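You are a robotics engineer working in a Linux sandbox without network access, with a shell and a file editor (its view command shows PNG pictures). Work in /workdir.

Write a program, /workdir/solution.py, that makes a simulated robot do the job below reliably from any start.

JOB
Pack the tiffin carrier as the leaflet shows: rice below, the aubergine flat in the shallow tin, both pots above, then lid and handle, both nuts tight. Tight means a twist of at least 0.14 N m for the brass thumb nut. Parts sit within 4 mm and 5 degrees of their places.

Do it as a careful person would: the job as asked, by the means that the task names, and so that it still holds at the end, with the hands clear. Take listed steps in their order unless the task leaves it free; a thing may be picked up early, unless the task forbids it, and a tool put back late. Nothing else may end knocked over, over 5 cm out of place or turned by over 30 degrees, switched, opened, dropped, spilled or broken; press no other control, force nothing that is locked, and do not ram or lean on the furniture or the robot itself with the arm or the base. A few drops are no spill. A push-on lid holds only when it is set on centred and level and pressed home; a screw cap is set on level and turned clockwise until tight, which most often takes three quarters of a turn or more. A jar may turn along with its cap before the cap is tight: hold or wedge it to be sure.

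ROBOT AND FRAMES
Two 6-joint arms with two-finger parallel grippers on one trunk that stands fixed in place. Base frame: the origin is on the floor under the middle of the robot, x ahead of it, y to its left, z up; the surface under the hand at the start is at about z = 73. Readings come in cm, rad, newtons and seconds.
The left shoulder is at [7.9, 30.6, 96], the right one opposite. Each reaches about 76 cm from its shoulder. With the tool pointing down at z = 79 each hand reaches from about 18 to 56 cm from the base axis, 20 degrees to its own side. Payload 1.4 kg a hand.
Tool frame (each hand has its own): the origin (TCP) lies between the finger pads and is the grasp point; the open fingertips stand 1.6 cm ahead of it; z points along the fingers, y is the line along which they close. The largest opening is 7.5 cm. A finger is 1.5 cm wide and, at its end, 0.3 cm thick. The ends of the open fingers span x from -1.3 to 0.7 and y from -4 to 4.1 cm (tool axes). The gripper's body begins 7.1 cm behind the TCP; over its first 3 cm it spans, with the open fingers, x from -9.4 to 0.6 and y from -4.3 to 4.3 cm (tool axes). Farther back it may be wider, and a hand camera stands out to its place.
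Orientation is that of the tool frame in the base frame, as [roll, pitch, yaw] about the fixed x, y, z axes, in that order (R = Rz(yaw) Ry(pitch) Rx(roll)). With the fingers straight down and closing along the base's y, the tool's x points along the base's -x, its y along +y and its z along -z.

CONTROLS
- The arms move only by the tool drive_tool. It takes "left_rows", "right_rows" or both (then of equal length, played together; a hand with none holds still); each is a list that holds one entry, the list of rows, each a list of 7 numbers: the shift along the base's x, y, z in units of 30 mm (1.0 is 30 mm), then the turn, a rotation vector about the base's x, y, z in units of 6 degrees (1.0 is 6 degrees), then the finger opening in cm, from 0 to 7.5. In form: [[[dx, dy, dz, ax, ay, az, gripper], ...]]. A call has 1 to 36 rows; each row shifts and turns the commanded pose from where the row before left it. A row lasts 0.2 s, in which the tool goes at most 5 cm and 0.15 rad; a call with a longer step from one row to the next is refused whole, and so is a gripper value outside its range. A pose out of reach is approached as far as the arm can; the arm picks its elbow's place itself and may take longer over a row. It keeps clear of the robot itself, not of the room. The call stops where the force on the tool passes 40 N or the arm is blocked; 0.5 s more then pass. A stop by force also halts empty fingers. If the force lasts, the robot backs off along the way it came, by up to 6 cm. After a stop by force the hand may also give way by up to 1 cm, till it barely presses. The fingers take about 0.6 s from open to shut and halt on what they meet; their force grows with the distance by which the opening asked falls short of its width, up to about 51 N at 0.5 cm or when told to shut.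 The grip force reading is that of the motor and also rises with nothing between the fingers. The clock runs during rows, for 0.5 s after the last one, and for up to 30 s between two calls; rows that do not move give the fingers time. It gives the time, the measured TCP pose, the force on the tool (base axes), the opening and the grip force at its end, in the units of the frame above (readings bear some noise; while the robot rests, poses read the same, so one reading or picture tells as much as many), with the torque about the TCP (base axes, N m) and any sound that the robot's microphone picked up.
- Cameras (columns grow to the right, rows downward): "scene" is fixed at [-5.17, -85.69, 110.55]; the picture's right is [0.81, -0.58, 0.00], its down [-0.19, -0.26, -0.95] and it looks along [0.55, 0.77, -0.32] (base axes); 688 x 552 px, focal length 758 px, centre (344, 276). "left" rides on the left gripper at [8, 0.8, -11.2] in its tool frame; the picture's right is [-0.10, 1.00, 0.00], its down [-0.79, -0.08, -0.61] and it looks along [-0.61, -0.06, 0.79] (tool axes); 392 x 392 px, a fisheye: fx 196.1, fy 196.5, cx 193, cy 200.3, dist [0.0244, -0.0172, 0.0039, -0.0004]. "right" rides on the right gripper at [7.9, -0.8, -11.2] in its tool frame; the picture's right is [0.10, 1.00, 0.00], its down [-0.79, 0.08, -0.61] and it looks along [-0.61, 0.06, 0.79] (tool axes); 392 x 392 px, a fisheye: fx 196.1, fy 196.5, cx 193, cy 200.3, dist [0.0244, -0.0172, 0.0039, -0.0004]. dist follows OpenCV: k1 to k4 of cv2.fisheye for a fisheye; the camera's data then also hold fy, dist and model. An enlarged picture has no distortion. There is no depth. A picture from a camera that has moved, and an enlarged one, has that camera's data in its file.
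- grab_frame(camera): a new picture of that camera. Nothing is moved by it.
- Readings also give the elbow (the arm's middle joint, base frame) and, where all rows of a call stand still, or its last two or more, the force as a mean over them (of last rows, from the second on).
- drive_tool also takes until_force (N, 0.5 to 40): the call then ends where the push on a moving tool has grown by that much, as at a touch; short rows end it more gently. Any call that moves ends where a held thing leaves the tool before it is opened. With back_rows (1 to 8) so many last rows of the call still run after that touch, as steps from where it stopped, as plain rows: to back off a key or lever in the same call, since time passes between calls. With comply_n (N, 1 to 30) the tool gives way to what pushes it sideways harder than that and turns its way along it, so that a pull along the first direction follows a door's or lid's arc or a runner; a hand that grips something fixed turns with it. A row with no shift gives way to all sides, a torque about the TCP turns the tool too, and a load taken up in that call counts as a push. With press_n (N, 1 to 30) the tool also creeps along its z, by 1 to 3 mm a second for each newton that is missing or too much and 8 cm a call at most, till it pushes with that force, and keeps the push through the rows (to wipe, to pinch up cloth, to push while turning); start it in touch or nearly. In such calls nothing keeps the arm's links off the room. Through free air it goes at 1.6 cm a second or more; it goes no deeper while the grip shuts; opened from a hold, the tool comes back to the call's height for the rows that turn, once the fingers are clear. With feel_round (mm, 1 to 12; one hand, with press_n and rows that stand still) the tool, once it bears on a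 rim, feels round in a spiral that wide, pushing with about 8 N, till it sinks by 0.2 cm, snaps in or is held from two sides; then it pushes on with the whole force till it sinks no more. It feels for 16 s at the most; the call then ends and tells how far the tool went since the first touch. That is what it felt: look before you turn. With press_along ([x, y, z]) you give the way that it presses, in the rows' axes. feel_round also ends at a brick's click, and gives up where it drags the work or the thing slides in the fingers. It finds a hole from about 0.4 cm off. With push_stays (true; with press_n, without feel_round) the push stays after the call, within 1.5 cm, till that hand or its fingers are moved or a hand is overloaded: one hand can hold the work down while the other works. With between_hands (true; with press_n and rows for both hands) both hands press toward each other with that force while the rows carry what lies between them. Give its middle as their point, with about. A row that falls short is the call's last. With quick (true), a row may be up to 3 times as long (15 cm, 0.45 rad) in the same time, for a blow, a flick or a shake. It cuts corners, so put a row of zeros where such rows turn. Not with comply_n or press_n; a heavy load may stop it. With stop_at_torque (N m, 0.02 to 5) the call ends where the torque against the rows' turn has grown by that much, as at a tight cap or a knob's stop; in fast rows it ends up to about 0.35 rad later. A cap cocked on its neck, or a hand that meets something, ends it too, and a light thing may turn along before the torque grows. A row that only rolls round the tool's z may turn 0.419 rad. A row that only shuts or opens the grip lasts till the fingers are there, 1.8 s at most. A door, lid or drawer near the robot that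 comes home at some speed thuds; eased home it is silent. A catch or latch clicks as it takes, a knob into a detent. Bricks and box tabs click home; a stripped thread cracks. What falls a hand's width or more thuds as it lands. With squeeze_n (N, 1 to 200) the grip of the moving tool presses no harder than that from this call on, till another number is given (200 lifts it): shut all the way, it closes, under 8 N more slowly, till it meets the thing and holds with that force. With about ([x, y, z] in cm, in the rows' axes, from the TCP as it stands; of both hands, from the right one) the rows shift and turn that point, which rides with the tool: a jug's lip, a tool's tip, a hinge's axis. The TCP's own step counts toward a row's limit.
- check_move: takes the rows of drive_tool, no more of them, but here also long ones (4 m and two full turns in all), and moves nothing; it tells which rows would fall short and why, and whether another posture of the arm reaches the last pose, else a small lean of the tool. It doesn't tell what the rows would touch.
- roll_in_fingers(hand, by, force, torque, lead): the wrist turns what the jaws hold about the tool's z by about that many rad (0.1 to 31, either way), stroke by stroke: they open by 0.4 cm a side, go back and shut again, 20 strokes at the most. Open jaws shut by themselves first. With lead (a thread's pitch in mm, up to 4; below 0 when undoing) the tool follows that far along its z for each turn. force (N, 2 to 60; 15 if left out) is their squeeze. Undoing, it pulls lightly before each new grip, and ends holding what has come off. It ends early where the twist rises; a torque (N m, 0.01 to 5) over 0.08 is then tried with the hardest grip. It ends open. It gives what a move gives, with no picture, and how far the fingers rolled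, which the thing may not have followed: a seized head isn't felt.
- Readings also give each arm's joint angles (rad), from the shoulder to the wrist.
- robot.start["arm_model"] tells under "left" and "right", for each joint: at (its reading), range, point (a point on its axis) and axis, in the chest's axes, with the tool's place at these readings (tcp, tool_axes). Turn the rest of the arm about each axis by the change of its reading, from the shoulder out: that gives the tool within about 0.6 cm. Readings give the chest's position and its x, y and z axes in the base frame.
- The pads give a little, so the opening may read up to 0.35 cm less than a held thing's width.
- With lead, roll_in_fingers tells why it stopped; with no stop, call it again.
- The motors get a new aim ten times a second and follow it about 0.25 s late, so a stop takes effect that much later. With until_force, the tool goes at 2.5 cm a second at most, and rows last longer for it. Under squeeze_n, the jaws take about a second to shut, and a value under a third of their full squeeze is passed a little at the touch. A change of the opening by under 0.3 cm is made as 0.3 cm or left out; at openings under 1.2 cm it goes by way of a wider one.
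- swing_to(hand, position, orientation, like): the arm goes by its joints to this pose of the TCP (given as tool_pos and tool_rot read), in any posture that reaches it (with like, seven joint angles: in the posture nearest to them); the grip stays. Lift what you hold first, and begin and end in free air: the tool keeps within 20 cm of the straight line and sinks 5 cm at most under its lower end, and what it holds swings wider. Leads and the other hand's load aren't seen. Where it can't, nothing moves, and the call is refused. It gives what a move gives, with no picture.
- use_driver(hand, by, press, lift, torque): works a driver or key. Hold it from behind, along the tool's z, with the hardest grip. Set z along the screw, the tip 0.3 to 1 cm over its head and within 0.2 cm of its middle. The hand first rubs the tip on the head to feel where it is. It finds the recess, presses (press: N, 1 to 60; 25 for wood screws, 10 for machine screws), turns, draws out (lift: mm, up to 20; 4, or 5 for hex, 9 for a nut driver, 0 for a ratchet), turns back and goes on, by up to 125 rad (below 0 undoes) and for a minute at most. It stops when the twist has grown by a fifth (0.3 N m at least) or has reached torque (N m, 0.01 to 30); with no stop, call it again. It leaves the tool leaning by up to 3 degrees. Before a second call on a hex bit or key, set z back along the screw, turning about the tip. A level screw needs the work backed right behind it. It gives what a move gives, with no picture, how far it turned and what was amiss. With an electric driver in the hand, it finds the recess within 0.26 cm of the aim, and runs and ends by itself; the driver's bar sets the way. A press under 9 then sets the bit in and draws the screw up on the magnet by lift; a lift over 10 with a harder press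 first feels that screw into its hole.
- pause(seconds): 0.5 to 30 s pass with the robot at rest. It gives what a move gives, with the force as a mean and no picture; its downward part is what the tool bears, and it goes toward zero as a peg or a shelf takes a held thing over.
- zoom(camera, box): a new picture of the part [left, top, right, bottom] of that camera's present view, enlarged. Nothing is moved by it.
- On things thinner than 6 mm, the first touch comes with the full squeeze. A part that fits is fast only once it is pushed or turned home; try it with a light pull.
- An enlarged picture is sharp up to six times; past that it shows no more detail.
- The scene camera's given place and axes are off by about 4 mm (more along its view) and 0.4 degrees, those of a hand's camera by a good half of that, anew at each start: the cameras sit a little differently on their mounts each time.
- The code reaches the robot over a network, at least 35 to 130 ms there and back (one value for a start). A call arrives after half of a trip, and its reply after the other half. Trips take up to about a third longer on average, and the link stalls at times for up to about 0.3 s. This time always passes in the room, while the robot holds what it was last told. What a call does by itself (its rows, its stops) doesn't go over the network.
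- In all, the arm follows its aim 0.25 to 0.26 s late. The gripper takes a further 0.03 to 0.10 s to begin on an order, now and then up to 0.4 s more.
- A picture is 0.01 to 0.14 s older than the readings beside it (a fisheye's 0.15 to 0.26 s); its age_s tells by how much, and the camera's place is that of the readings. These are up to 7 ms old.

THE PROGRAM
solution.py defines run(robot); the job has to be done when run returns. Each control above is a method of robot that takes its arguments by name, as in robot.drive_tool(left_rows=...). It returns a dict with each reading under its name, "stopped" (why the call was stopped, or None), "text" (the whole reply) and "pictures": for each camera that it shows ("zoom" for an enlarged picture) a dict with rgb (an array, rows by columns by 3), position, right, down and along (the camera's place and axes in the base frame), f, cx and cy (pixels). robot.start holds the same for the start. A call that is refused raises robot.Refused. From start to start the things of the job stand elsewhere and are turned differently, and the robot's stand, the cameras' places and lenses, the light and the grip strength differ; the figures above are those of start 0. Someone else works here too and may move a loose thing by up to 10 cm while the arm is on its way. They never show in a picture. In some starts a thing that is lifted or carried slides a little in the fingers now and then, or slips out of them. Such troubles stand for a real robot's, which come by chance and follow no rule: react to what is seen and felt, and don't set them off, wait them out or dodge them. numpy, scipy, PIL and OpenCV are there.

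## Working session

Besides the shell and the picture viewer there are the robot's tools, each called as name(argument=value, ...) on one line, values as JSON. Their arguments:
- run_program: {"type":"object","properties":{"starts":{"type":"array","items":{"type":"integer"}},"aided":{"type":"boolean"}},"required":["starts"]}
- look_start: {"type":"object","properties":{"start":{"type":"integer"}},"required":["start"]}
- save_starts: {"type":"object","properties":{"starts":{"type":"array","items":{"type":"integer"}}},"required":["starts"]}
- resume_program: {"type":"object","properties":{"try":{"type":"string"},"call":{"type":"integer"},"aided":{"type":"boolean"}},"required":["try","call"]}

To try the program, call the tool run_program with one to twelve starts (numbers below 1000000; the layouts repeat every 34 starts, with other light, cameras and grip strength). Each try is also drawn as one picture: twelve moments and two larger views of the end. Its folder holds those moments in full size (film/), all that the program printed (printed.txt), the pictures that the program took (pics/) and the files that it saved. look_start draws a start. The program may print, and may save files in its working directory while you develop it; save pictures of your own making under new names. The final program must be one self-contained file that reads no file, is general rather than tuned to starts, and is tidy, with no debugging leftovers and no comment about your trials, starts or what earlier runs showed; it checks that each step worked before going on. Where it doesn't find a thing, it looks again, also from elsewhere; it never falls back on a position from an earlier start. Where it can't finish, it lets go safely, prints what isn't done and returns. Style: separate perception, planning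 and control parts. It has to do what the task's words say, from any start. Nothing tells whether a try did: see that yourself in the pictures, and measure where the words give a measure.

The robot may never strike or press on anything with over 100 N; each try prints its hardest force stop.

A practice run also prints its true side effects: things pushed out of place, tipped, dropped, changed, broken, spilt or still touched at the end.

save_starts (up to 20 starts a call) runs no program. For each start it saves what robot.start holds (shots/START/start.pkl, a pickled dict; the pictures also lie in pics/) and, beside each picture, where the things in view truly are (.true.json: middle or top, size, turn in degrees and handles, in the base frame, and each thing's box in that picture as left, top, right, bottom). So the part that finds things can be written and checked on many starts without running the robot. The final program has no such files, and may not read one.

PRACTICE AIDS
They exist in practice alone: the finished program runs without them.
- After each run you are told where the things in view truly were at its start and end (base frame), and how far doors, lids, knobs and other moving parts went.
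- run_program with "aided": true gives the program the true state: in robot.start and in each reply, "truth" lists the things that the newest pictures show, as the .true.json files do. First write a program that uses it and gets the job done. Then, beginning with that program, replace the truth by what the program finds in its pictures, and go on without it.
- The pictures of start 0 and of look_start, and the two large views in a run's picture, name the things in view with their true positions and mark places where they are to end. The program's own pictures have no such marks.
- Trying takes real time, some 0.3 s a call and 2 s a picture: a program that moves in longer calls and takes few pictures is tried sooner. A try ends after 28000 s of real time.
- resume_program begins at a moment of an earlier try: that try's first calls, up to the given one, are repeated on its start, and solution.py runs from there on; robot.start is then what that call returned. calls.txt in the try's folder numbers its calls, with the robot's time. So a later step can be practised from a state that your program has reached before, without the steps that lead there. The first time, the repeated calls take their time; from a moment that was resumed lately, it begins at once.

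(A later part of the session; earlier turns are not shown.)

```bash
cd /workdir; cat src/44_plan.py src/50_arm.py
```

```text
# =============================================================================
# Planning: who takes a thing how, where it goes, and by which way
# =============================================================================

APPROACH = 4.5  # height from which a hand comes down on a loose thing
OVER_RODS = ROD_HEIGHT + 1.2
DETOUR = 4.0  # cost of setting a thing down on the way
STROKE = 7  # steps of 15 degrees through which a hand turns a nut
ON_BOARD = ((*-BOARD_HALF, BOARD_HEIGHT), BOARD_HALF)  # corners in the board's frame
BESIDE_BOARD = ((-18, -54, 0), (18, -39.5))

Move = namedtuple('Move', 'cost hand grip goal')
NO_MOVE = Move(np.inf, None, None, None)


def cheapest(moves):
    return min(moves, key=lambda move: move.cost, default=NO_MOVE)


def with_stroke(costs):
    """For each grip on a nut, the worst cost on a clockwise stroke from there."""
    return np.max([np.roll(costs, step, -2) for step in range(STROKE + 1)], axis=0) + 1e3 * abs(LEANS)


def heading(hand, tool):
    """A hand's yaw, counted without the jump at half a turn."""
    out = hand.linkage.solve(tool)[0][0]
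    return out + wrap(np.arctan2(-tool[0, 1], tool[1, 1]) - out)


def leg(hand, start, end):
    """Poses along a straight line."""
    swing = heading(hand, end) - heading(hand, start)
    unswung = pose(end[:3, 3], rot(-EZ * swing) @ end[:3, :3])
    distance, angle = gap(start, unswung)
    path = []
    for share in np.linspace(0, 1, 2 + int(max(distance / 1.5, (abs(swing) + angle) / 0.12))):
        step = between(start, unswung, share)
        path.append(pose(step[:3, 3], rot(EZ * swing * share) @ step[:3, :3]))


def drawn_in(hand, tool):
    """A pose, brought toward the shoulder if that puts it in easy reach."""
    inward = unit((hand.linkage.base - tool[:3, 3]) * (1, 1, 0))
    options = np.array([pose(inward * way) @ tool for way in (0, 2, 4, -3, 7, -6, 10, 14, 18)])
    return options[np.minimum(hand.room(options), 0.1).argmax()]


def elbow_room(shape, spots, others):
    """Seen from above, how far a shape at each of some spots is from some other placed shapes."""
    def cells(points):
        return np.round((points[..., :2] + (0, 90)) / CELL).astype(np.int32).clip(0, 599)

    free = np.ones((600, 600), np.uint8)
    for other, place in others:
        cv2.fillConvexPoly(free, cv2.convexHull(cells(carry(place, other.skin()))), 0)
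    room = CELL * cv2.distanceTransform(free, cv2.DIST_L2, 5).clip(max=99)
    points = np.vstack([np.unique((shape.skin() * (2, 2, 0)).round(), axis=0) / 2, shape.face, shape.middle])
    under = cells(np.swapaxes(spots @ np.c_[points, np.ones(len(points))].T, 1, 2))
    return room[under[..., 1], under[..., 0]].min(1)


class Planner:
    """Weighs reach and clearance on what the estimate holds; it moves nothing."""

    def __init__(self, estimate, carrier):
        self.estimate, self.carrier = estimate, carrier
        self.rests = {hand: hand_pose((27, 30 * SIDES[hand.side], 100)) for hand in estimate.hands}

    def obstacles(self, hand=None, without=()):
        """What a hand has to keep clear of while the other one rests."""
        found = [(body.shape, body.pose) for body in self.estimate.things
                 if body not in without and body.parent not in self.rests]
        found += [(hand_shape(OPEN), rest) for other, rest in self.rests.items() if hand not in (other, None)]
        if self.estimate.board.known:
            found.append((FURNITURE, self.estimate.board.pose))
        return found + [(STAND, np.eye(4))]

    def pick_costs(self, hand, body, place=None, without=()):
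        """The cost of each grip on a thing where it is, or would be."""
        place, grips = body.pose if place is None else place, GRIPS[body.shape]
        tools = place @ grips.poses
        cameras = (raised(tools, APPROACH) @ hand.mount)[..., :3, 3]
        blind = STAND.hides(place[:3, 3], cameras.reshape(-1, 3), 1.0).reshape(tools.shape[:2])
        obstacles = self.obstacles(hand, [body, *without]) + [(body.shape, place)]
        return descent_costs(hand, tools, APPROACH, grips.before, obstacles) + grips.costs + 2 * blind

    def packing(self, hand, body, goal, place=None):
        """A hand's best way to take a thing straight to its place in the carrier."""
        grips = GRIPS[body.shape]
        costs = descent_costs(hand, self.carrier.pose @ goal @ grips.poses, OVER_RODS - goal[2, 3],
                              grips.after, self.obstacles(hand, [body]))
        return self.paired(hand, grips, self.pick_costs(hand, body, place),
                           with_stroke(costs) if body.shape is NUT else costs, goal)

    def reseating(self, hand, body, goal):
        """A hand's best way to put right, without turning it, a thing that sits badly in the carrier."""
        grips, yaw = GRIPS[body.shape], yaw_of(levelled(inverse(self.carrier.pose) @ body.pose))
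        goal = goal @ turned(np.pi * round(yaw / np.pi) if body.shape.symmetry else yaw)
        costs = grips.costs + sum(
            descent_costs(hand, place @ grips.poses, OVER_RODS - goal[2, 3], grips.after, self.obstacles(hand, [body]))
            for place in (body.pose, self.carrier.pose @ goal))
        return Move(costs.min(), hand, grips.poses.reshape(-1, 4, 4)[costs.argmin()], goal)

    def stroke(self, hand, nut, seat):
        """A hand's longest clear stroke on a nut: its cost, its first grip and its angle."""
        grips = GRIPS[NUT].poses[:, 0]
        costs = descent_costs(hand, self.carrier.pose @ seat @ grips, APPROACH, GRIPS[NUT].after,
                              self.obstacles(hand, [nut]))
        worst = np.maximum.accumulate([np.roll(costs, step) for step in range(14)])[1:]
        angles = np.arange(1, 14) * 15 * DEG
        total = worst + 12 / angles[:, None]
        length, first = np.unravel_index(total.argmin(), total.shape)
        return Move(total.min(), hand, grips[first], angles[length])

    def roomiest(self, shape, goal):
        """The place near the leaflet's where a thing keeps best clear of a tin's wall and of what it holds."""
        if shape not in (ROUND, DAL_POT, CHUTNEY_POT):
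            return goal
        shifts = strip(*[np.linspace(-0.6, 0.6, 31)] * 2, 0)
        room = self.carrier.shape.distance(carry(goal, ring(shape.radius, 1.0, 48)) + shifts[:, None]).min(1)
        enough = TIN_BORE - shape.radius - apart(goal, np.eye(4))
        return pose(shifts[(room.clip(max=enough) - 0.05 * np.linalg.norm(shifts, axis=1)).argmax()]) @ goal

    @staticmethod
    def paired(hand, grips, taking, leaving, goal):
        """The grip that suits both ends; the thing may arrive turned by its symmetry."""
        total = taking.min(0) + leaving.min(0)
        kind = total.argmin()
        first, last = (grips.poses[costs[:, kind].argmin(), kind] for costs in (taking, leaving))
        return Move(total[kind], hand, first, goal @ last @ inverse(first))

    def spots(self, shape, step, areas):
        """Poses in which a shape stands wholly on one of some level areas."""
        found = []
        for (low, high), turn in itertools.product(areas, range(6 if shape.symmetry else 1)):
            half = carry(turned(turn * np.pi / 6), shape.face).max(0) + 1.0
            xs, ys = (np.arange(low[k] + half[k], high[k] - half[k], step) for k in (0, 1))
            found += [upright(x, y, low[2], turn * np.pi / 6) for x in xs for y in ys]
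        return self.estimate.board.pose @ np.array(found)

    def setting_down(self, hand, body, spots, taking):
        grips, obstacles = GRIPS[body.shape], self.obstacles(hand, [body])
        return [self.paired(hand, grips, taking,
                            descent_costs(hand, spot @ grips.poses, APPROACH, grips.after, obstacles), spot)
                for spot in spots]

    def parking_spots(self, body, kept_free=None):
        """Some free spots on the board, in easy reach first."""
        spots = self.spots(body.shape, 1.5, [ON_BOARD, BESIDE_BOARD])
        low = [(other.shape, other.pose) for other in self.estimate.things if other not in (body, self.estimate.board)]
        tall = [(FRAME, self.carrier.pose if kept_free is None else kept_free)] if body is not self.carrier else []
        room = np.minimum(elbow_room(body.shape, spots, low), elbow_room(body.shape, spots, tall) - 1.5)
        far = np.sort([apart(spots, pose(hand.linkage.base)) for hand in self.estimate.hands], axis=0)
        costs = (tightness(room, 0.8, 4.0) + (far[0] - 38).clip(0) / 3 + (far[1] - 40).clip(0, 15) / 4
                 + (24 + body.shape.radius - spots[:, 0, 3]).clip(0) / 3)
        chosen = []
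        for _ in range(14 if body.shape.symmetry else 7):
            if np.isfinite(costs.min()):
                chosen.append(spots[costs.argmin()])
                costs[(apart(spots, chosen[-1]) < 7) & (abs(spots[:, :3, 0] @ chosen[-1][:3, 0]) > 0.8)] = np.inf
        return chosen

    def parking(self, body, goal, kept_free=None):
        """The best way to set a thing down where it can be packed from; the cost is that of both moves."""
        spots, moves = self.parking_spots(body, kept_free), []
        for hand in self.estimate.hands:
            taking = self.pick_costs(hand, body)
            if np.isfinite(taking.min()):
                moves += self.setting_down(hand, body, spots, taking)
        best = NO_MOVE
        for move in sorted(moves, key=lambda move: move.cost):
            if move.cost + 1.5 < best.cost:
                onward = min(self.packing(hand, body, goal, move.goal).cost if kept_free is None
                             else self.pick_costs(hand, body, move.goal).min() for hand in self.estimate.hands)
                best = cheapest([best, move._replace(cost=move.cost + onward)])
        return best

    def refuge(self, hand, body):
        """Where a hand can set down what it holds, as it holds it."""
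        turns = np.array([turned(yaw) for yaw in np.arange(12) * np.pi / 6])
        spots = (np.array(self.parking_spots(body))[:, None] @ turns).reshape(-1, 4, 4)
        costs = descent_costs(hand, spots @ inverse(body.local), APPROACH, GRIPS[body.shape].after, self.obstacles(hand))
        return spots[costs.argmin()]

    def site_costs(self, sites, body, goal, stack):
        """For each site of the frame: the cost of packing a part, and how much the frame is in its way."""
        grips, frame, rise = GRIPS[body.shape], self.carrier.pose, OVER_RODS - goal[2, 3]
        packing, taken = np.full(len(sites), 50.0), []
        for hand in self.estimate.hands:
            taking = self.pick_costs(hand, body, without=[self.carrier])
            leaving = clearance_costs(hand, frame @ goal @ grips.poses, 0, grips.after, [(stack, frame)])
            usable = leaving + grips.costs < 4
            leaving = np.where(usable, leaving, np.inf) + np.zeros((len(sites), 1, 1))
            leaving[:, usable] += [reach_costs(hand, raised(site @ goal, rise) @ grips.poses[usable]) for site in sites]
            leaving = (with_stroke(leaving) if body.shape is NUT else leaving).min(1)
            packing = np.minimum(packing, (leaving + np.minimum(taking.min(0), grips.costs + DETOUR + 1)).min(1))
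            taken += [(cost, hand, grip) for cost, grip in zip(taking.ravel(), grips.poses.reshape(-1, 4, 4))]
        taken.sort(key=lambda option: option[0])
        hindrance = np.full(len(sites), np.inf if np.isfinite(taken[0][0]) else 0)
        for cost, hand, grip in taken[:12]:
            centres, radii = arm_balls(hand, body.pose @ grip, grips.before)
            centres = (centres - sites[:, None, :3, 3]) @ sites[:, :3, :3]
            if np.isfinite(cost):
                hindrance = np.minimum(hindrance, cost - taken[0][0] - 0.5
                                       + tightness(clearance(centres, radii + 0.7, PACKED, np.eye(4)), 0.1, 1.0))
        return packing, hindrance + tightness(elbow_room(FRAME, sites, [(body.shape, body.pose)]), 1.4, 2.0)

    def site(self, parts):
        """Where the frame is best packed, unless that is where it stands, and what is in the way there."""
        spots = self.spots(FRAME, 2.5, [ON_BOARD])
        spots = spots[(spots[:, 0, 3] > 30) & (spots[:, 0, 3] < 45) & (abs(spots[:, 1, 3]) < 15)]
        sites = np.array([self.carrier.pose, *spots])
        costs, stack, in_way = np.r_[0, np.full(len(spots), DETOUR)], FRAME, {}
        for body, goal in parts:
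            packing, hindrance = self.site_costs(sites, body, goal, stack)
            costs += packing + hindrance.clip(max=DETOUR + 1)
            in_way[body] = hindrance > DETOUR + 1
            stack = stack.joined(body.shape, goal)
        choice = costs.argmin()
        return (sites[choice], [body for body in in_way if in_way[body][choice]]) if choice else (None, [])

    def route(self, hand, end):
        """The shortest clear way to a pose: up, across and down."""
        start, load, obstacles = hand.pose, self.estimate.load(hand), self.obstacles(hand)
        skin = carry(load.local, load.shape.skin()) if load else np.zeros((0, 3))

        def gaps(path):
            centres, radii = arm_balls(hand, path, hand.opening)
            centres = np.hstack([centres, skin @ np.swapaxes(path[:, :3, :3], 1, 2) + path[:, None, :3, 3]])
            return np.array([clearance(centres, np.pad(radii, (0, len(skin))), *other) for other in obstacles])

        at_ends = gaps(np.array([start, end])).T[..., None].clip(max=0.5) - 0.2
        least_room = min(0.03, hand.room(start) - 0.02, hand.room(end) - 0.02)

        def risk(path):
            # Near its ends, a way need not be much clearer than they are.
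            wanted = np.minimum(*(clear + 0.3 * apart(path, place) + 2 * abs(path - place)[:, :3, :3].max((1, 2))
                                  for clear, place in zip(at_ends, (start, end)))).clip(max=1.6)
            return 60 * (wanted - gaps(path)).max().clip(0) + 2000 * (least_room - hand.room(path)).max().clip(0)

        def length(path):
            return np.linalg.norm(np.diff(path[:, :3, 3], axis=0), axis=1).sum()

        def climbs(place):
            legs = [leg(hand, place, drawn_in(hand, raised(place, rise)) if rise else place)
                    for rise in (0, 2.5, 5, 8, 12, 16, 21) if place[2, 3] + rise < 104 or not rise]
            return [(length(path) + risk(path), path) for path in legs]

        options = []
        for (up_cost, up), (down_cost, down) in itertools.product(climbs(start), climbs(end)):
            across = leg(hand, up[-1], down[-1])
            side = unit(np.cross(EZ, (down[-1] - up[-1])[:3, 3]))
            for bend in (0, 7, -7):
                bent = across.copy()
                bent[:, :3, 3] += bend * np.outer(np.sin(np.linspace(0, np.pi, len(bent))), side)
                options.append((up_cost + down_cost + length(bent), up, bent, down[::-1]))
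        best_cost, best = np.inf, None
        for cost, up, across, down in sorted(options, key=lambda option: option[0]):
            if cost < best_cost and (total := cost + risk(across)) < best_cost:
                best_cost, best = total, np.vstack([up, across, down])
        return best if best_cost < length(best) + 80 else None

    def lookouts(self, hand, target):
        """Poses high over the table from which a hand's camera sees a point, the best first."""
        tools = np.array([hand_pose((x, y * SIDES[hand.side], 99.5), yaw * DEG, lean * DEG)
                          for x in range(22, 53, 6) for y in range(4, 50, 6)
                          for yaw in range(-90, 91, 30) for lean in (-15, 0, 15, 32)])
        cameras = tools @ hand.mount
        seen = (np.linalg.inv(tools) @ np.r_[target, 1])[:, :3]
        sight = seen - hand.mount[:3, 3]
        costs = (tightness(hand.room(tools), 0.12, 0.1) + ((np.linalg.norm(sight, axis=1) - 34) / 8) ** 2
                 + 8 * (1 - unit(sight) @ unit(EZ - 0.25 * EX))
                 + 5 * hand_shape(OPEN).hides(hand.mount[:3, 3], seen, 1.5)
                 + 5 * STAND.hides(target, cameras[:, :3, 3], 1.5))
        order = np.argsort(costs)[:150]
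        tools, costs = tools[order], costs[order]
        costs += 10 * clearance_costs(hand, tools, 0, OPEN, self.obstacles(hand))
        found = []
        for _ in range(3):
            if np.isfinite(costs.min()):
                found.append(tools[costs.argmin()])
                costs[apart(tools @ hand.mount, found[-1] @ hand.mount) < 14] = np.inf
        return found

    def watch(self, site):
        """Lets each resting hand look at the tops of the rods from the side."""
        for hand in self.rests:
            spots = np.array([(x, y * SIDES[hand.side], 99.5) for x in range(26, 56, 3) for y in range(16, 46, 3)])
            tools = np.array([hand_pose(spot, np.arctan2(*(site[:3, 3] - spot)[1::-1]), lean * DEG)
                              for spot in spots for lean in (35, 45, 55)])
            sight = unit((np.linalg.inv(tools) @ site @ (0, 0, ROD_HEIGHT + 2, 1))[:, :3] - hand.mount[:3, 3])
            costs = (tightness(hand.room(tools), 0.12, 0.1) + ((apart(tools, site) - 30) / 3) ** 2
                     + 10 * (-0.4 - sight[:, 0]).clip(0))
            self.rests[hand] = tools[costs.argmin()]


# =============================================================================
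# Control: one arm
# =============================================================================

FAST, CAREFUL, SLOW = 3.2, 2.2, 0.7  # cm a row
TURN_LENGTH = 25.0  # cm of travel that take as long as a turn of one rad
WRIST_SLACK = 1.4 * DEG
STILL, TCP = np.zeros(6), np.zeros(3)


class Setback(Exception):
    """A step did not work out."""


class Arm:
    """Drives one hand through true poses."""

    def __init__(self, robot, estimate, side):
        self.robot, self.estimate, self.side = robot, estimate, side
        self.hand = estimate.add_hand(side, Linkage(robot.start['arm_model'][side], robot.start['chest position']))
        self.opening = OPEN
        self.note(robot.start)
        self.eye = Eye(robot, estimate, self.hand)

    def note(self, reply):
        self.hand.opening = reply[f'{self.side}_grip_width']
        turn = Rotation.from_euler('xyz', reply[f'{self.side}_tool_rot']).as_matrix()
        self.estimate.hand_moved(self.hand, pose(reply[f'{self.side}_tool_pos'], turn))
        return reply.get('stopped')

    def play(self, steps, **options):
        """Sends steps, each a shift and a rotation vector; tells why they were stopped, if they were."""
        rows = [np.r_[step[:3] / 3, step[3:] / (6 * DEG), self.opening].round(5).tolist() for step in steps]
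        for first in range(0, len(rows), 36):
            reply = self.robot.drive_tool(**{f'{self.side}_rows': [rows[first:first + 36]]}, **options)
            if self.note(reply):
                return reply['stopped']
        return None

    def steps_along(self, path, speed):
        """Steps from the present reading through some true poses, gentle at both ends."""
        path = [self.hand.pose, *path]
        ways = np.cumsum([0] + [1e-6 + max(np.multiply(gap(*pair), (1, TURN_LENGTH))) for pair in zip(path, path[1:])])
        count = int(ways[-1] / speed) + (2 if ways[-1] > speed else 1)
        paces = np.minimum(np.arange(count) + 1, count - np.arange(count)).clip(max=2)
        places = np.interp(np.cumsum(paces) / paces.sum() * ways[-1], ways, np.arange(len(path)) - 1e-9)
        readings = [self.hand.reading] + [
            self.hand.reading_for(between(*path[int(place):int(place) + 2], place % 1)) for place in places]
        return [np.r_[(new - old)[:3, 3], rotvec(new[:3, :3] @ old[:3, :3].T)]
                for old, new in zip(readings, readings[1:])]

    def follow(self, path, speed, rest=2):
        if stopped := self.play(self.steps_along(path, speed) + [STILL] * rest):
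            raise Setback(stopped)

    def nudge(self, centre, shift, yaw):
        """Shifts a point of the tool by the three large joints, since those of the wrist stick."""
        reading = self.hand.reading
        _, axes, points = self.hand.linkage.solve(reading)
        angles = np.zeros(6)
        angles[:3] = np.linalg.solve(np.cross(axes, carry(reading, centre) - points)[:3].T, shift)
        angles[5] = (angles[0] - yaw) * (abs(yaw) > 0.25 * DEG)
        step = np.r_[angles @ np.cross(axes, reading[:3, 3] - points), angles @ axes]
        if stopped := self.play([step, STILL, STILL]):
            raise Setback(stopped)

    def miss(self, target, centre):
        """The shift of a point of the tool and the turn that are still to be made."""
        return (carry(target, centre) - carry(self.hand.pose, centre),
                rotvec(target[:3, :3] @ self.hand.pose[:3, :3].T))

    def approach(self, target, speed, centre=TCP):
        """Goes straight to a pose, but leaves out a turn that is too small for the wrist."""
        shift, turn = self.miss(target, centre)
        self.follow([target if np.linalg.norm(turn) > WRIST_SLACK else pose(shift) @ self.hand.pose], speed)

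    def settle(self, target, tolerance, centre=TCP, reach=1.0, tries=6):
        """Brings the soft arm to a pose, as judged within some reach of a point of the tool.

        Tells how far off it stays.
        """
        for left in range(tries, -1, -1):
            shift, turn = self.miss(target, centre)
            off = np.linalg.norm(np.r_[shift * (1, 1, 0.5), reach * turn[2]])
            crooked = np.linalg.norm(turn) > WRIST_SLACK and left > tries - 3
            if not left or off < tolerance and not crooked:
                return off
            if crooked or off > 0.5 or shift[2] < -0.4:
                self.approach(target, SLOW if off < 1 else CAREFUL, centre)
            else:
                self.nudge(centre, shift, turn[2] * (reach * abs(turn[2]) > tolerance / 2))

    def swivel(self, axis, angle, speed, **options):
        """Turns the hand clockwise about the z axis of a frame; tells why it was stopped, if it was."""
        path = [axis @ turned(-part) @ inverse(axis) @ self.hand.pose for part in np.linspace(0, angle, 24)]
        return self.play(self.steps_along(path, speed * TURN_LENGTH) + [STILL] * 2, quick=speed > 0.14, **options)

    def grip(self, opening, squeeze=200):
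        if opening != self.opening:
            self.opening = opening
            self.play([STILL] * 2, squeeze_n=squeeze)
```

```bash
cd /workdir; cat src/52_handling.py src/90_dev.py
```

```text
# =============================================================================
# Control: finding, picking up and setting down
# =============================================================================

SEARCH_SPOTS = [(0, 27), (0, -27), (0, 0), (-14, 42), (14, 42), (-14, -42), (14, -42),
                (-14, 14), (-14, -14), (14, 14), (14, -14)]  # in the board's frame


class Handler:
    """The two arms at work on the things of the estimate."""

    def __init__(self, robot):
        self.estimate = Estimate()
        arms = [Arm(robot, self.estimate, side) for side in SIDES]
        self.arms = {arm.hand: arm for arm in arms}
        self.carrier = self.estimate.add('frame', FRAME)
        self.planner = Planner(self.estimate, self.carrier)

    def other(self, arm):
        return next(other for other in self.arms.values() if other is not arm)

    def nearest(self, point):
        return min(self.arms.values(), key=lambda arm: np.linalg.norm(arm.hand.linkage.base - point))

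    def travel(self, arm, target):
        path = self.planner.route(arm.hand, target)
        if path is None:
            raise Setback('there is no clear way')
        arm.follow(path, CAREFUL if self.estimate.load(arm.hand) else FAST, rest=3)

    def rest(self, arm):
        distance, angle = gap(arm.hand.pose, self.planner.rests[arm.hand])
        if distance > 3 or angle > 0.15:
            self.travel(arm, self.planner.rests[arm.hand])
            arm.grip(OPEN)
            self.look(arm)

    def reach(self, arm, target):
        """Brings one hand to a pose, with the other one out of the way."""
        self.rest(self.other(arm))
        self.travel(arm, target)

    def on_carrier(self, body):
        return body is not self.carrier and apart(body.pose, self.carrier.pose) < (9 if body.pose[2, 3] > 80 else 5)

    def look(self, arm):
        """Follows all that a hand sees; what has gone from its place is sought in the same picture."""
        fits = arm.eye.look()
        gone = [body for body, fit in fits.items() if fit.share > 0.8 and not fit.good
                and body.parent is None and body.shape not in FIXED and not self.on_carrier(body)]
        for body in gone:
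            body.known = False
        if gone:
            arm.eye.discover()
        for body in gone:
            body.known = True
        return fits

    def get_bearings(self):
        """Each hand looks at the whole board, which tells it how its readings err."""
        for arm in self.arms.values():
            start = arm.hand.pose
            arm.follow([raised(start, 100 - start[2, 3]), self.planner.rests[arm.hand]], FAST)
        for arm in self.arms.values():
            sign = SIDES[arm.side]
            for target in (hand_pose((32, 10 * sign, 100), 0, 0.15), hand_pose((40, 16 * sign, 99), -1.3 * sign, 0.1),
                           self.planner.rests[arm.hand]):
                self.travel(arm, target)
                arm.eye.look()
                arm.eye.calibrate()
                if not self.estimate.board.known:
                    arm.eye.find_board()
                else:
                    arm.eye.find_platter()
        if not self.estimate.board.known:
            raise Setback('the board was not found')

    def search(self, bodies, near=None):
        """Looks round, from one place after another, until some things are found."""
        targets = carry(self.estimate.board.pose, np.pad(SEARCH_SPOTS, ((0, 0), (0, 1)), constant_values=2))
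        if near is not None:
            targets = sorted(targets, key=lambda target: np.linalg.norm(target - near))
        for rank, target in itertools.product(range(3), targets):
            if all(body.known for body in bodies):
                return
            arm = self.nearest(target)
            for lookout in self.planner.lookouts(arm.hand, target)[rank:rank + 1]:
                self.reach(arm, lookout)
                arm.grip(OPEN)
                self.look(arm)
                arm.eye.discover()
        if lost := [body.name for body in bodies if not body.known]:
            raise Setback(f'not found: {", ".join(lost)}')

    def confirm(self, arm, body):
        """Measures a loose thing afresh from close by."""
        self.estimate.loosen(body, body.shape.spread(0.3, 0.03, 0.2, 2))
        overview = self.look(arm).get(body)
        if overview and overview.share < 0.3:
            return
        if not arm.eye.examine(body).good and not (overview and overview.good):
            body.known = False
            raise Setback(f'the {body.name} is not where it was')

    def pick(self, arm, body, grip, lift=2.5):
        grips = GRIPS[body.shape]
        expected = body.pose @ grip
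        arm.grip(grips.after if self.on_carrier(body) else grips.before)
        self.reach(arm, raised(expected, APPROACH))
        for height in (APPROACH, grips.depth + 0.8):
            arm.settle(raised(body.pose @ grip, height), 0.5)
            self.confirm(arm, body)
            distance, angle = gap(expected, body.pose @ grip)
            if distance > 1.5 or angle > 0.2:
                raise Setback(f'the {body.name} has moved')
        arm.settle(raised(body.pose @ grip, grips.depth + 0.5), 0.15)
        arm.approach(body.pose @ grip, SLOW)
        if arm.settle(body.pose @ grip, 0.06, tries=2) > 0.35:
            raise Setback(f'the fingers did not get round the {body.name}')
        arm.grip(0.0, grips.squeeze)
        if not self.holds(arm, body):
            raise Setback(f'the fingers missed the {body.name}')
        self.estimate.hand_over(body, arm.hand)
        self.estimate.loosen(body, body.shape.spread(0.15, 0.1, 3, 3))
        arm.follow([raised(arm.hand.pose, lift)], SLOW)

    @staticmethod
    def holds(arm, body):
        width = GRIPS[body.shape].width
        return max(width - 0.55, 0.12) < arm.hand.opening < width + 0.45

    def observe(self, arm, body):
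        """Measures a thing against the carrier with both hands' cameras; tells whether they saw it."""
        self.estimate.loosen(body, body.shape.spread(0.06, 0.06, 0.7, 0.7))
        self.estimate.loosen(self.carrier, spread_of(0.08, 0.005, 0.02, 0.4))
        arm.eye.look()
        seen = False
        for eye, margin in ((self.other(arm).eye, 3.0), (arm.eye, 2.0)):
            if eye is arm.eye or apart(body.pose, self.carrier.pose) < 12:
                view = eye.close_up(body.centre, body.shape.extent + margin)
                if body is not self.carrier:
                    eye.track(view, self.carrier)
                seen |= eye.track(view, body, DOUBTS).good
        return seen

    def lose(self, body):
        self.estimate.hand_over(body, None)
        body.known = False
        raise Setback(f'the {body.name} has left the fingers')

    def release(self, arm, body, rise):
        """Lets go of a thing that stands, lifts the hand clear and looks at the result."""
        self.estimate.hand_over(body, None)
        arm.grip(GRIPS[body.shape].after)
        arm.follow(raised(arm.hand.pose, np.linspace(0, rise, 6)), CAREFUL, rest=3)

    def set_down(self, arm, body, spot):
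        """Stands a held thing on the board."""
        self.reach(arm, raised(spot, 2.0) @ inverse(body.local))
        self.observe(arm, body)
        arm.settle(raised(spot, 0.8) @ inverse(body.local), 0.25, body.local[:3, 3])
        arm.approach(raised(spot, -0.2) @ inverse(body.local), SLOW / 2, body.local[:3, 3])
        self.release(arm, body, APPROACH)
        self.estimate.put(body, levelled(body.pose, spot[2, 3]), body.shape.spread(0.5, 0.02, 0.05, 3))
        self.confirm(arm, body)

    def shift(self, body, move):
        """Takes a loose thing to another spot on the board."""
        if not np.isfinite(move.cost):
            raise Setback(f'no grip suits the {body.name}')
        self.pick(self.arms[move.hand], body, move.grip)
        self.set_down(self.arms[move.hand], body, move.goal)

    def recover(self):
        """After a setback: sets down what is still held and frees the fingers."""
        for arm in self.arms.values():
            if body := self.estimate.load(arm.hand):
                try:
                    if not self.holds(arm, body):
                        self.lose(body)
                    self.observe(arm, body)
                    self.set_down(arm, body, self.planner.refuge(arm.hand, body))
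                except Setback:
                    if self.estimate.load(arm.hand):
                        raise
            if arm.opening == 0:
                arm.grip(min(arm.hand.opening + 1.0, OPEN))




# ---- development only ----
import os, sys, time, pickle, threading, traceback, re
np.set_printoptions(suppress=True, linewidth=220, precision=2)
class D: t0 = time.time(); log = None; n = 0; pic = 0; t = 0; truth = []; im = None; view = None; pk = None
_SH = {'frame':FRAME,'rice':RICE_TIN,'shallow':SHALLOW_TIN,'deep':DEEP_TIN,'round':ROUND,'dal':DAL_POT,'chutney':CHUTNEY_POT,'lid':LID,'bar':BAR,'nut':NUT,'platter':PLATTER,'board':BOARD}
def _nm(s): return next((k for k in _SH if _SH[k] is s), 'frame' if s.paint == 'any' else 'hand')
def L(*a): print(f'[c{D.n} p{D.pic} t{D.t:.0f} w{time.time()-D.t0:.0f} u{time.process_time():.0f}]', *a, file=D.log, flush=True)
def l(*a): print('   ', *a, file=D.log, flush=True)
class Proxy:
    def __init__(s, r): s.r = r; s.start = r.start; s.Refused = r.Refused; s.f = open('calls.pkl', 'wb'); pickle.dump(r.start, s.f)
    def __getattr__(s, n):
        def call(**k):
            x = getattr(s.r, n)(**k); D.n += 1; D.t = x.get('t', D.t); D.last = x; y = dict(x)
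            if x.get('pictures'):
                _flush(); D.pic += 1; D.truth = x.get('truth') or []
                y['pictures'] = {c: dict(p, rgb=cv2.imencode('.png', np.asarray(p['rgb']))[1]) for c, p in x['pictures'].items()}
            pickle.dump((n, k, y), s.f); s.f.flush()
            if x.get('stopped'): L('STOPPED', n, x['stopped'])
            if re.search('sound|thud|heard|click', x.get('text', '')): L('SOUND', [q for q in x['text'].split('\n') if re.search('sound|thud|heard|click', q)])
            return x
        return call
def _flush():
    if D.im is not None: cv2.imwrite(f'dbg/{D.pic:03d}.jpg', D.im); l(f'p{D.pic}', D.line); D.im = None
def _draw(f, tag=''):
    if D.im is None: D.im = cv2.resize((255*(f.view.rgb[..., ::-1]/255)**.75).astype('u1'), None, fx=1.5, fy=1.5, interpolation=cv2.INTER_CUBIC); D.line = ''
    tr = f.trace()
    if tr:
        d, w = tr.offsets(2.5)
        for u, a, b in zip(tr.pixels, d, w):
            cv2.circle(D.im, tuple((((u+.5)*1.5-.5)*16).round().astype(int).tolist()), 13, ((255,255,0) if f.good else (0,255,255)) if b > 0 and abs(a) < 1.5 else (255,0,255), -1, cv2.LINE_AA, 4)
        D.line += f"{tag}{_nm(f.shape)[:4]}{'' if f.good else '!'} {f.quality*100:.0f}" + (f"s{f.surprise:.0f}" if f.surprise > 9 else '') + (f"v{f.share*100:.0f}p{f.painted*100:.0f}" if not f.good or tag else '') + ' '
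def _safe(f, *a, **k):
    try: f(*a, **k)
    except Exception as e: l('HOOK', repr(e)[:80])
def _wrap(c, n, pre=None, post=None):
    if not hasattr(c, n): return
    o = getattr(c, n)
    def g(*a, **k):
        if pre: _safe(pre, *a, **k)
        r = o(*a, **k)
        if post: _safe(post, r, *a, **k)
        return r
    setattr(c, n, g)
def _true(b):
    T = D.truth['things'] if isinstance(D.truth, dict) else D.truth
    return min([t for t in T if _nm(b.shape) in t['name'].split()], key=lambda t: np.linalg.norm(t['centre']-b.centre), default=None)
def _abs(b):
    t = _true(b)
    return f"{_nm(b.shape)} {b.centre.round(1)} t{tilt_of(b.pose)/DEG:.0f}" + (f" err{(b.centre-t['centre']).round(1)} T{t.get('tilt')}" if t else '')
def _rel(s, b):
    if b is s.carrier or apart(b.pose, s.carrier.pose) > 12: return _abs(b)
    e = inverse(s.carrier.pose) @ b.pose; t, f = _true(b), _true(s.carrier)
    out = f"{_nm(b.shape)} rel {e[:3,3]} ax{(e[:2,2]/DEG).round(1)} y{(yaw_of(e)/DEG+90)%180-90:.1f} sd{np.sqrt(np.diag(s.estimate.spread(b,s.carrier)))[:3]}"
    if t and f: out += f" TRUE {(np.subtract(t['centre'], f['centre'])+EZ*8.6) @ s.carrier.pose[:3,:3]-e[:3,2]*b.shape.height/2} t{t['tilt']} y{(t['yaw']-f['yaw']+90)%180-90} F{f['centre']} {f['yaw']} {f['tilt']}"
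    return out
_wrap(Eye, 'track', post=lambda f, *a: _draw(f, '~' if f.spread[0,0] > .12 and f.spread[2,2] > .12 and len(a) > 3 else ''))
_wrap(Eye, 'recognise', post=lambda r, *a: r and _draw(max(r, key=lambda x: x[0])[1], '?'))
def _d0(e, *a): D.miss = e.estimate.missing
def _d1(r, e, *a): L('discover', e.hand.side, '; '.join(_abs(b) for b in D.miss if b.known), '| missing', [_nm(b.shape) for b in e.estimate.missing])
_wrap(Eye, 'discover', _d0, _d1)
def _s0(*a, **k): D.ms = []
_wrap(Arm, 'settle', _s0, lambda r, a, t, tol, *x, **k: l(f's({tol})', ' '.join(m for m, _ in itertools.groupby(D.ms))))
_wrap(Arm, 'miss', post=lambda r, *a: getattr(D, 'ms', []).append(f'{np.linalg.norm(r[0]*(1,1,.5)):.2f}/{np.linalg.norm(r[1])/DEG:.1f}'))
_wrap(Arm, 'grip', post=lambda r, a, o, *x: o < 1 and l('grip', a.side, o, '->', a.hand.opening, D.last.get(a.side+'_grip_force')))
def _hp(a, t): return f"{a.side} {t[:3,3].round(1)} hd{heading(a.hand,t)/DEG:.0f} ln{np.arcsin(-t[2,0])/DEG:.0f} room{a.hand.room(t):.2f}"
_wrap(Handler, 'travel', post=lambda r, s, a, t: l('went', _hp(a, t), 'off', np.round(gap(a.hand.pose, t), 2)))
_wrap(Handler, 'pick', lambda s, a, b, g, *x: L('PICK', b.name, _hp(a, b.pose @ g)))
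_wrap(Handler, 'confirm', post=lambda r, s, a, b: L('confirm', _abs(b)))
_wrap(Handler, 'observe', post=lambda r, s, a, b, *x, **k: L('obs' if r else 'UNSEEN', _rel(s, b)))
_wrap(Handler, 'set_down', lambda s, a, b, p: L('SET DOWN', b.name, p[:3, 3]))
_wrap(Handler, 'release', lambda s, a, b, *x: L('release', _rel(s, b).split('TRUE')[0]))
_wrap(Packer, 'insert', lambda s, a, b, g: L('INSERT', b.name, _hp(a, s.aim(b, g, 0)[0])), lambda r, s, a, b, g: L('DONE', b.name))
_wrap(Planner, 'site', post=lambda r, *a: L('SITE', None if r[0] is None else (r[0][:2, 3], round(yaw_of(r[0])/DEG)), [b.name for b in r[1]]))
_wrap(Packer, '__init__', post=lambda r, s, *a: setattr(D, 'pk', s))
Setback.__init__ = lambda s, m: (Exception.__init__(s, m), L('SETBACK', m))[0]
class _P(pickle.Pickler):
    def persistent_id(s, o):
        if isinstance(o, Proxy): return 'robot'
        if isinstance(o, type) and globals().get(o.__name__) is o: return 'G' + o.__name__
        if isinstance(o, Shape): return next((k for k in _SH if _SH[k] is o), None)
class _U(pickle.Unpickler):
    def persistent_load(s, k): return D.robot if k == 'robot' else globals()[k[1:]] if k[0] == 'G' else _SH[k]
def _save(s, *a):
    for x in s.arms.values(): x.eye.view.layers.clear()
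    with open(f'state_{D.n}.pkl', 'wb') as f: _P(f).dump(s)
    L('STEP', a[0].__name__, [_nm(x) for x in a if isinstance(x, Shape)])
_wrap(Packer, 'persist', _save)
_run = run
def run(robot):
    w = threading.Timer(WATCHDOG, lambda: (L('WATCHDOG'), os._exit(3))); w.daemon = True; w.start()
    os.makedirs('dbg', exist_ok=True); D.log = open('log.txt', 'w'); D.robot = Proxy(robot)
    m = re.search(r'start(\d+)', os.getcwd()); D.start = int(m.group(1)) if m else -1
    try: (PROBES.get(D.start) or PROBES.get('all') or _run)(D.robot)
    except Exception: L(traceback.format_exc()); print('CRASH', traceback.format_exc()[-100:])
    _flush(); L('END'); w.cancel()
PROBES = {}
def _unmerge(pk):
    c = pk.carrier.shape
    if c.height < 19: return pk
    f = c.solids[-6].frame @ inverse(BAR.solids[1].frame); c.solids = c.solids[:-7]; c.height = ROD_HEIGHT
    n = FRAME
    for x, (_, sh, g) in zip([x for x in c.solids if getattr(x, 'radius', 0) in (6.25, 6.35)], [LEAFLET[k] for k in (0, 1, 5, 8)]):
        n = n.joined(sh, raised(levelled(x.frame), g[2, 3] - x.frame[2, 3]))
    pk.carrier.shape = n; f[2, 3] = BAR_Z
    b = pk.estimate.add('handle', BAR); pk.estimate.put(b, f, BAR.spread(.1, .1, 3, .6), pk.carrier)
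    return pk
```

```bash
cd /workdir; cat tools/lg tools/replay.py tools/crop.py tools/dry.py; cat tools/mock.py | head -120
```

```text
#!/bin/bash
# lg RUN START [from-call to-call] [P=1 keeps picture lines]
f=/workdir/runs/$(printf %03d $((10#$1)))_start$2/log.txt
awk -v a=${3:-0} -v b=${4:-99999} '/^\[c/{split($1,x,"c");c=x[2]+0} c>=a&&c<=b' $f | { if [ -z "$P" ]; then grep -v '^ *p[0-9]'; else cat; fi; } | sed -E 's/ t[0-9]+ w[0-9]+ u[0-9]+\]/]/; s/ sd\[[^]]*\]//; s/  */ /g; s/\[ /[/g; s/ \]/]/g; s/([ [-])0\./\1./g; s/aubergine //' | cut -c1-${W:-200} | awk '{printf (/^\[/?"\n":";") "%s",$0}'; echo
# replay.py RUN START STATE SHAPE [leaflet index]: reruns one step's perception on recorded pictures
from lib import *
import io
exec(open('/workdir/src/90_dev.py').read().replace("cv2.imwrite(f'dbg/","cv2.imwrite(f'/tmp/dbg/"));os.makedirs('/tmp/dbg',exist_ok=True)
class End(Exception):pass
class Replay:
    def __init__(s,run,start,call):
        s.start,s.cs=calls(run,start);s.i=call;s.op={};D.pic=sum(1 for c in s.cs[:call] if c[2].get('pictures'))
        for c in s.cs[:call]:s.key(c[1],True)
    def key(s,k,keep=False):
        for side in SIDES:
            if side+'_rows' in k:
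                o=k[side+'_rows'][0][-1][6]==0;ch=s.op.get(side,False)!=o
                if keep:s.op[side]=o
                return side,ch
        return None,False
    def step(s):
        if s.i>=len(s.cs):raise End
        c=s.cs[s.i];s.i+=1;D.n=s.i;side,ch=s.key(c[1],True)
        if side:arm_of(s.pk,side).note(c[2]);s.last=D.last=c[2]
        elif not c[2].get('pictures'):raise End
        return c,ch
    def drive_tool(s,**k):
        side,ch=s.key(k)
        for _ in range(99):
            if s.i>=len(s.cs):raise End
            sd,c2=s.key(s.cs[s.i][1])
            if ch and not sd:raise End
            if not sd or c2 and not ch:break
            s.step()
            if c2:break
        return s.last
    def grab_frame(s,camera,box=None):
        for _ in range(99):
            c,ch=s.step()
            if ch:raise End
            if c[2].get('pictures'):
                _flush();D.pic+=1
                if c[1]['camera']!=camera or bool(box)!=(c[0]=='zoom') or box and abs(np.subtract(box,c[1]['box']).reshape(2,2).mean(0)).max()>25:continue
                D.truth=c[2].get('truth');return {'pictures':{'zoom' if box else camera:picture(c)}}
    zoom=grab_frame
def replay(run,start,call,index,show='obs|UNSEEN|confirm|SETB'):
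    D.robot=r=Replay(run,start,call);D.log=io.StringIO();D.im=None
    r.pk=pk=_unmerge(_U(open(f'/workdir/runs/{int(run):03d}_start{start}/state_{call}.pkl','rb')).load())
    r.last=next((c[2] for c in r.cs[:call][::-1] if c[0]=='drive_tool'),r.start)
    Eye.discover=lambda e:0;Planner.parking=lambda *a:NO_MOVE
    Planner.route=lambda s,h,e:[e]
    try:pk.pack(*LEAFLET[index][1:])
    except (End,Setback):pass
    _flush()
    for q in D.log.getvalue().split('\n'):
        if re.search(show,q):print(re.sub(r' t\d+ w\d+ u\d+| y-?[\d.]+| F\[.*','',re.sub(' +',' ',q)))
    return pk
if __name__=='__main__':
    for a in sys.argv[1:]:print(a);replay(*map(int,a.split(':')),**({'show':os.environ['S']} if 'S' in os.environ else {}))
# crop.py half cols run:start:pic[:x:y] ...
from lib import *
h=int(sys.argv[1]);ims=[];C={}
for a in sys.argv[3:]:
    r,s,p,*xy=map(int,a.split(':'))
    if (r,s) not in C:C[r,s]=pics(calls(r,s)[1])
    im=picture(C[r,s][p])['rgb'][...,::-1];x,y=xy or (196,196);im=im[max(y-h,0):y+h,max(x-h,0):x+h]
    im=cv2.resize((255*(im/255)**.7).astype('u1'),(450,450),interpolation=cv2.INTER_CUBIC);cv2.putText(im,a,(3,14),0,.5,(0,255,255));ims.append(im)
mont(ims,'/workdir/pics/m.jpg',int(sys.argv[2]))
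# logic/planner dry run with ideal perception and an ideal arm
from lib import *
from summ import things
import signal
V=os.environ.get('V')
class Mock:
    class Refused(Exception):pass
    def __init__(s,n):
        s.start=pickle.load(open(f'/workdir/shots/{n}/start.pkl','rb'));s.r=dict(s.start);s.r.pop('pictures');s.t=0;s.p=0;s.c=0
    def drive_tool(s,**k):
        s.c+=1;s.t+=.6
        for side in SIDES:
            if side+'_rows' in k:
                T=read_pose(s.r,side);rows=k[side+'_rows'][0];s.t+=.2*len(rows);assert len(rows)<=36
                for r in rows:
                    q=3 if k.get('quick') else 1
                    assert np.linalg.norm(r[:3])*3<5*q and np.linalg.norm(r[3:6])*6*DEG<(.419 if abs(unit(r[3:6])@T[:3,2])>.999 else .15*q) and 0<=r[6]<=7.5,r
                    T[:3,3]+=np.array(r[:3])*3;T[:3,:3]=rot(np.radians(r[3:6])*6)@T[:3,:3]
                s.r=dict(s.r);s.r[side+'_tool_pos']=T[:3,3];s.r[side+'_tool_rot']=Rotation.from_matrix(T[:3,:3]).as_euler('xyz');s.r[side+'_grip_width']=max(r[6],s.w);s.r['stopped']=None
        return s.r
    w=0
    def roll_in_fingers(s,**k): return dict(s.r,text='tight',stopped=None)
    def pause(s,**k): return s.r
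class F: good=True;share=1;quality=.8;painted=1;merit=1.3;surprise=0;convincing=True
def look(e): m.p+=1;return {b:F for b in e.estimate.things}
def cu(e,*a): m.p+=1
def fb(e):
    pl=[t for t in TR if 'platter' in t['name']][0]['centre'];e.estimate.put(e.estimate.board,upright(pl[0]+3.5,pl[1]-34.2,73),spread_of(0,0,0,0))
def disc_(e,*a):
    for b in e.estimate.missing:
        t=next((t for t in TR if shape_of(t['name']) is b.shape),None)
        if t is None:
            print('unseen',b.name,end=' ');p=PK.planner.parking_spots(b)[-1]
        else:
            TR.remove(t);p=true_pose(t)
            if t['tilt'] and t['tilt']<60:
                d=carry(inverse(e.estimate.board.pose),t['centre'])[:2]/BOARD_HALF;k=abs(d).argmax();ax=np.eye(3)[k]*np.sign(d[k])*np.sin(t['tilt']*DEG)+EZ*np.cos(t['tilt']*DEG)
                p=pose(t['centre']-ax*b.shape.height/2,tipping(ax))
        e.estimate.put(b,p,spread_of(0,0,0,0))
Eye.look=look;Eye.close_up=cu;Eye.track=lambda *a:F;Eye.calibrate=lambda e:0;Eye.find_board=fb;Eye.find_platter=lambda e:0;Eye.discover=disc_
def wrapm(c,n,f):
    o=getattr(c,n)
    def g(*a,**k):
        t=time.process_time();r=o(*a,**k);TM[n]=TM.get(n,0)+time.process_time()-t;f(r,*a);return r
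    setattr(c,n,g)
def init(r,s,rb):
    global PK;PK=s
wrapm(Packer,'__init__',init)
wrapm(Planner,'site',lambda r,s,*a:print('site',None if r[0] is None else (*r[0][:2,3].round().astype(int).tolist(),round(yaw_of(r[0])/DEG)),[b.name for b in r[1]],end=' '))
wrapm(Planner,'route',lambda *a:0);wrapm(Planner,'lookouts',lambda *a:0);wrapm(Planner,'parking',lambda *a:0)
CO={}
if V:wrapm(Planner,'watch',lambda r,s,*a:print([(t[:2,3].tolist(),round(heading(h,t)/DEG),round(np.arcsin(-t[2,0])/DEG),h.room(t).round(2).item()) for h,t in s.rests.items()]))
wrapm(Planner,'packing',lambda r,*a:CO.__setitem__(r.grip.tobytes()+r.hand.side.encode(),r.cost))
def pk(r,s,arm,b,g,*a):
    print(f"{b.name[:4]}:{arm.side[0]}{round(np.arcsin(-g[2,0])/DEG):d}/{CO.get(g.tobytes()+arm.side.encode(),0):.1f}",end=' ');CO.clear()
_pk0=Handler.pick
def pick(s,arm,b,g,*a): m.w=GRIPS[b.shape].width;return _pk0(s,arm,b,g,*a)
Handler.pick=pick;wrapm(Handler,'pick',pk);wrapm(Handler,'set_down',lambda r,s,a,b,p:print('>',end=' '))
IM=[]
def px(p):return np.c_[200-3.3*p[:,1],260-3.3*p[:,0]].astype('i4')
def dr(sh,p,c):cv2.polylines(IM[-1],[cv2.convexHull(px(carry(p,sh.skin())))],True,c,1,cv2.LINE_AA)
def ds(r,s,*a):
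    IM.append(np.full((260,400,3),255,'u1'));cv2.putText(IM[-1],str(n),(5,20),0,.7,(0,0,0))
    for b in s.estimate.things:dr(b.shape,b.pose,(0,0,0))
    for h in s.estimate.hands:cv2.circle(IM[-1],px(h.linkage.base[None])[0].tolist(),int(3.3*45),(200,200,200))
    if r[0] is not None:dr(FRAME,r[0],(0,0,255))
wrapm(Planner,'site',ds);wrapm(Handler,'set_down',lambda r,s,a,b,p:dr(b.shape,p,(255,0,0)) if b.shape is not FRAME else 0)
if os.environ.get('DEV'):
    exec(open('/workdir/src/90_dev.py').read());WATCHDOG=999
    if os.environ['DEV']!='1':exec(open('/workdir/'+os.environ['DEV']).read())
for n in map(int,sys.argv[1:]):
    os.makedirs(f'/tmp/dry/start{n}',exist_ok=True);os.chdir(f'/tmp/dry/start{n}')
    signal.alarm(400);TM={};TR=things(n);m=Mock(n);print(n,end=' ');run(m)
    print(f'| {m.t:.0f}s {m.c}c {m.p}p',{k:round(v) for k,v in TM.items()} if V else '',flush=True)
if IM:mont(IM,'/workdir/pics/m.jpg',4)
import pickle,json,sys,os,numpy as np
sys.path.insert(0,'/workdir');sys.path.insert(0,'/workdir/tools')
import solution as S
from summ import things
from scipy.spatial.transform import Rotation as Ro
class Mock:
    def __init__(s,n):
        s.start=pickle.load(open(f'shots/{n}/start.pkl','rb'));s.start['truth']=things(n);s.r=dict(s.start);s.n=0;s.p=0;s.room=9
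        s.K={k:S.Linkage(s.start['arm_model'][k],s.start['chest position']) for k in S.SIDES}
    def drive_tool(s,**k):
        for side in('left','right'):
            if side+'_rows' in k:
                T=S.pose(s.r[side+'_tool_pos'],Ro.from_euler('xyz',s.r[side+'_tool_rot']).as_matrix());rows=k[side+'_rows'][0];s.n+=len(rows)
                for r in rows:T[:3,3]+=np.array(r[:3])*3;T[:3,:3]=Ro.from_rotvec(np.radians(r[3:6])*6).as_matrix()@T[:3,:3];s.room=min(s.room,s.K[side].room(T))
                s.r=dict(s.r);s.r[side+'_tool_pos']=T[:3,3];s.r[side+'_tool_rot']=Ro.from_matrix(T[:3,:3]).as_euler('xyz')
        return s.r
    def grab_frame(s,camera,box=0):s.p+=1;return {'pictures':{camera:s.start['pictures'][camera]}}
    zoom=grab_frame
os.chdir('/tmp')
for n in map(int,sys.argv[1:]):
    m=Mock(n);S.run(m);print(n,'ok',m.n*0.2,m.p,m.room)
print(m.K['left'].limits.round(2).tolist(),m.K['right'].links,m.K['right'].wrist,S.hand_pose((0,0,0),0,.3)[:3,2])
```

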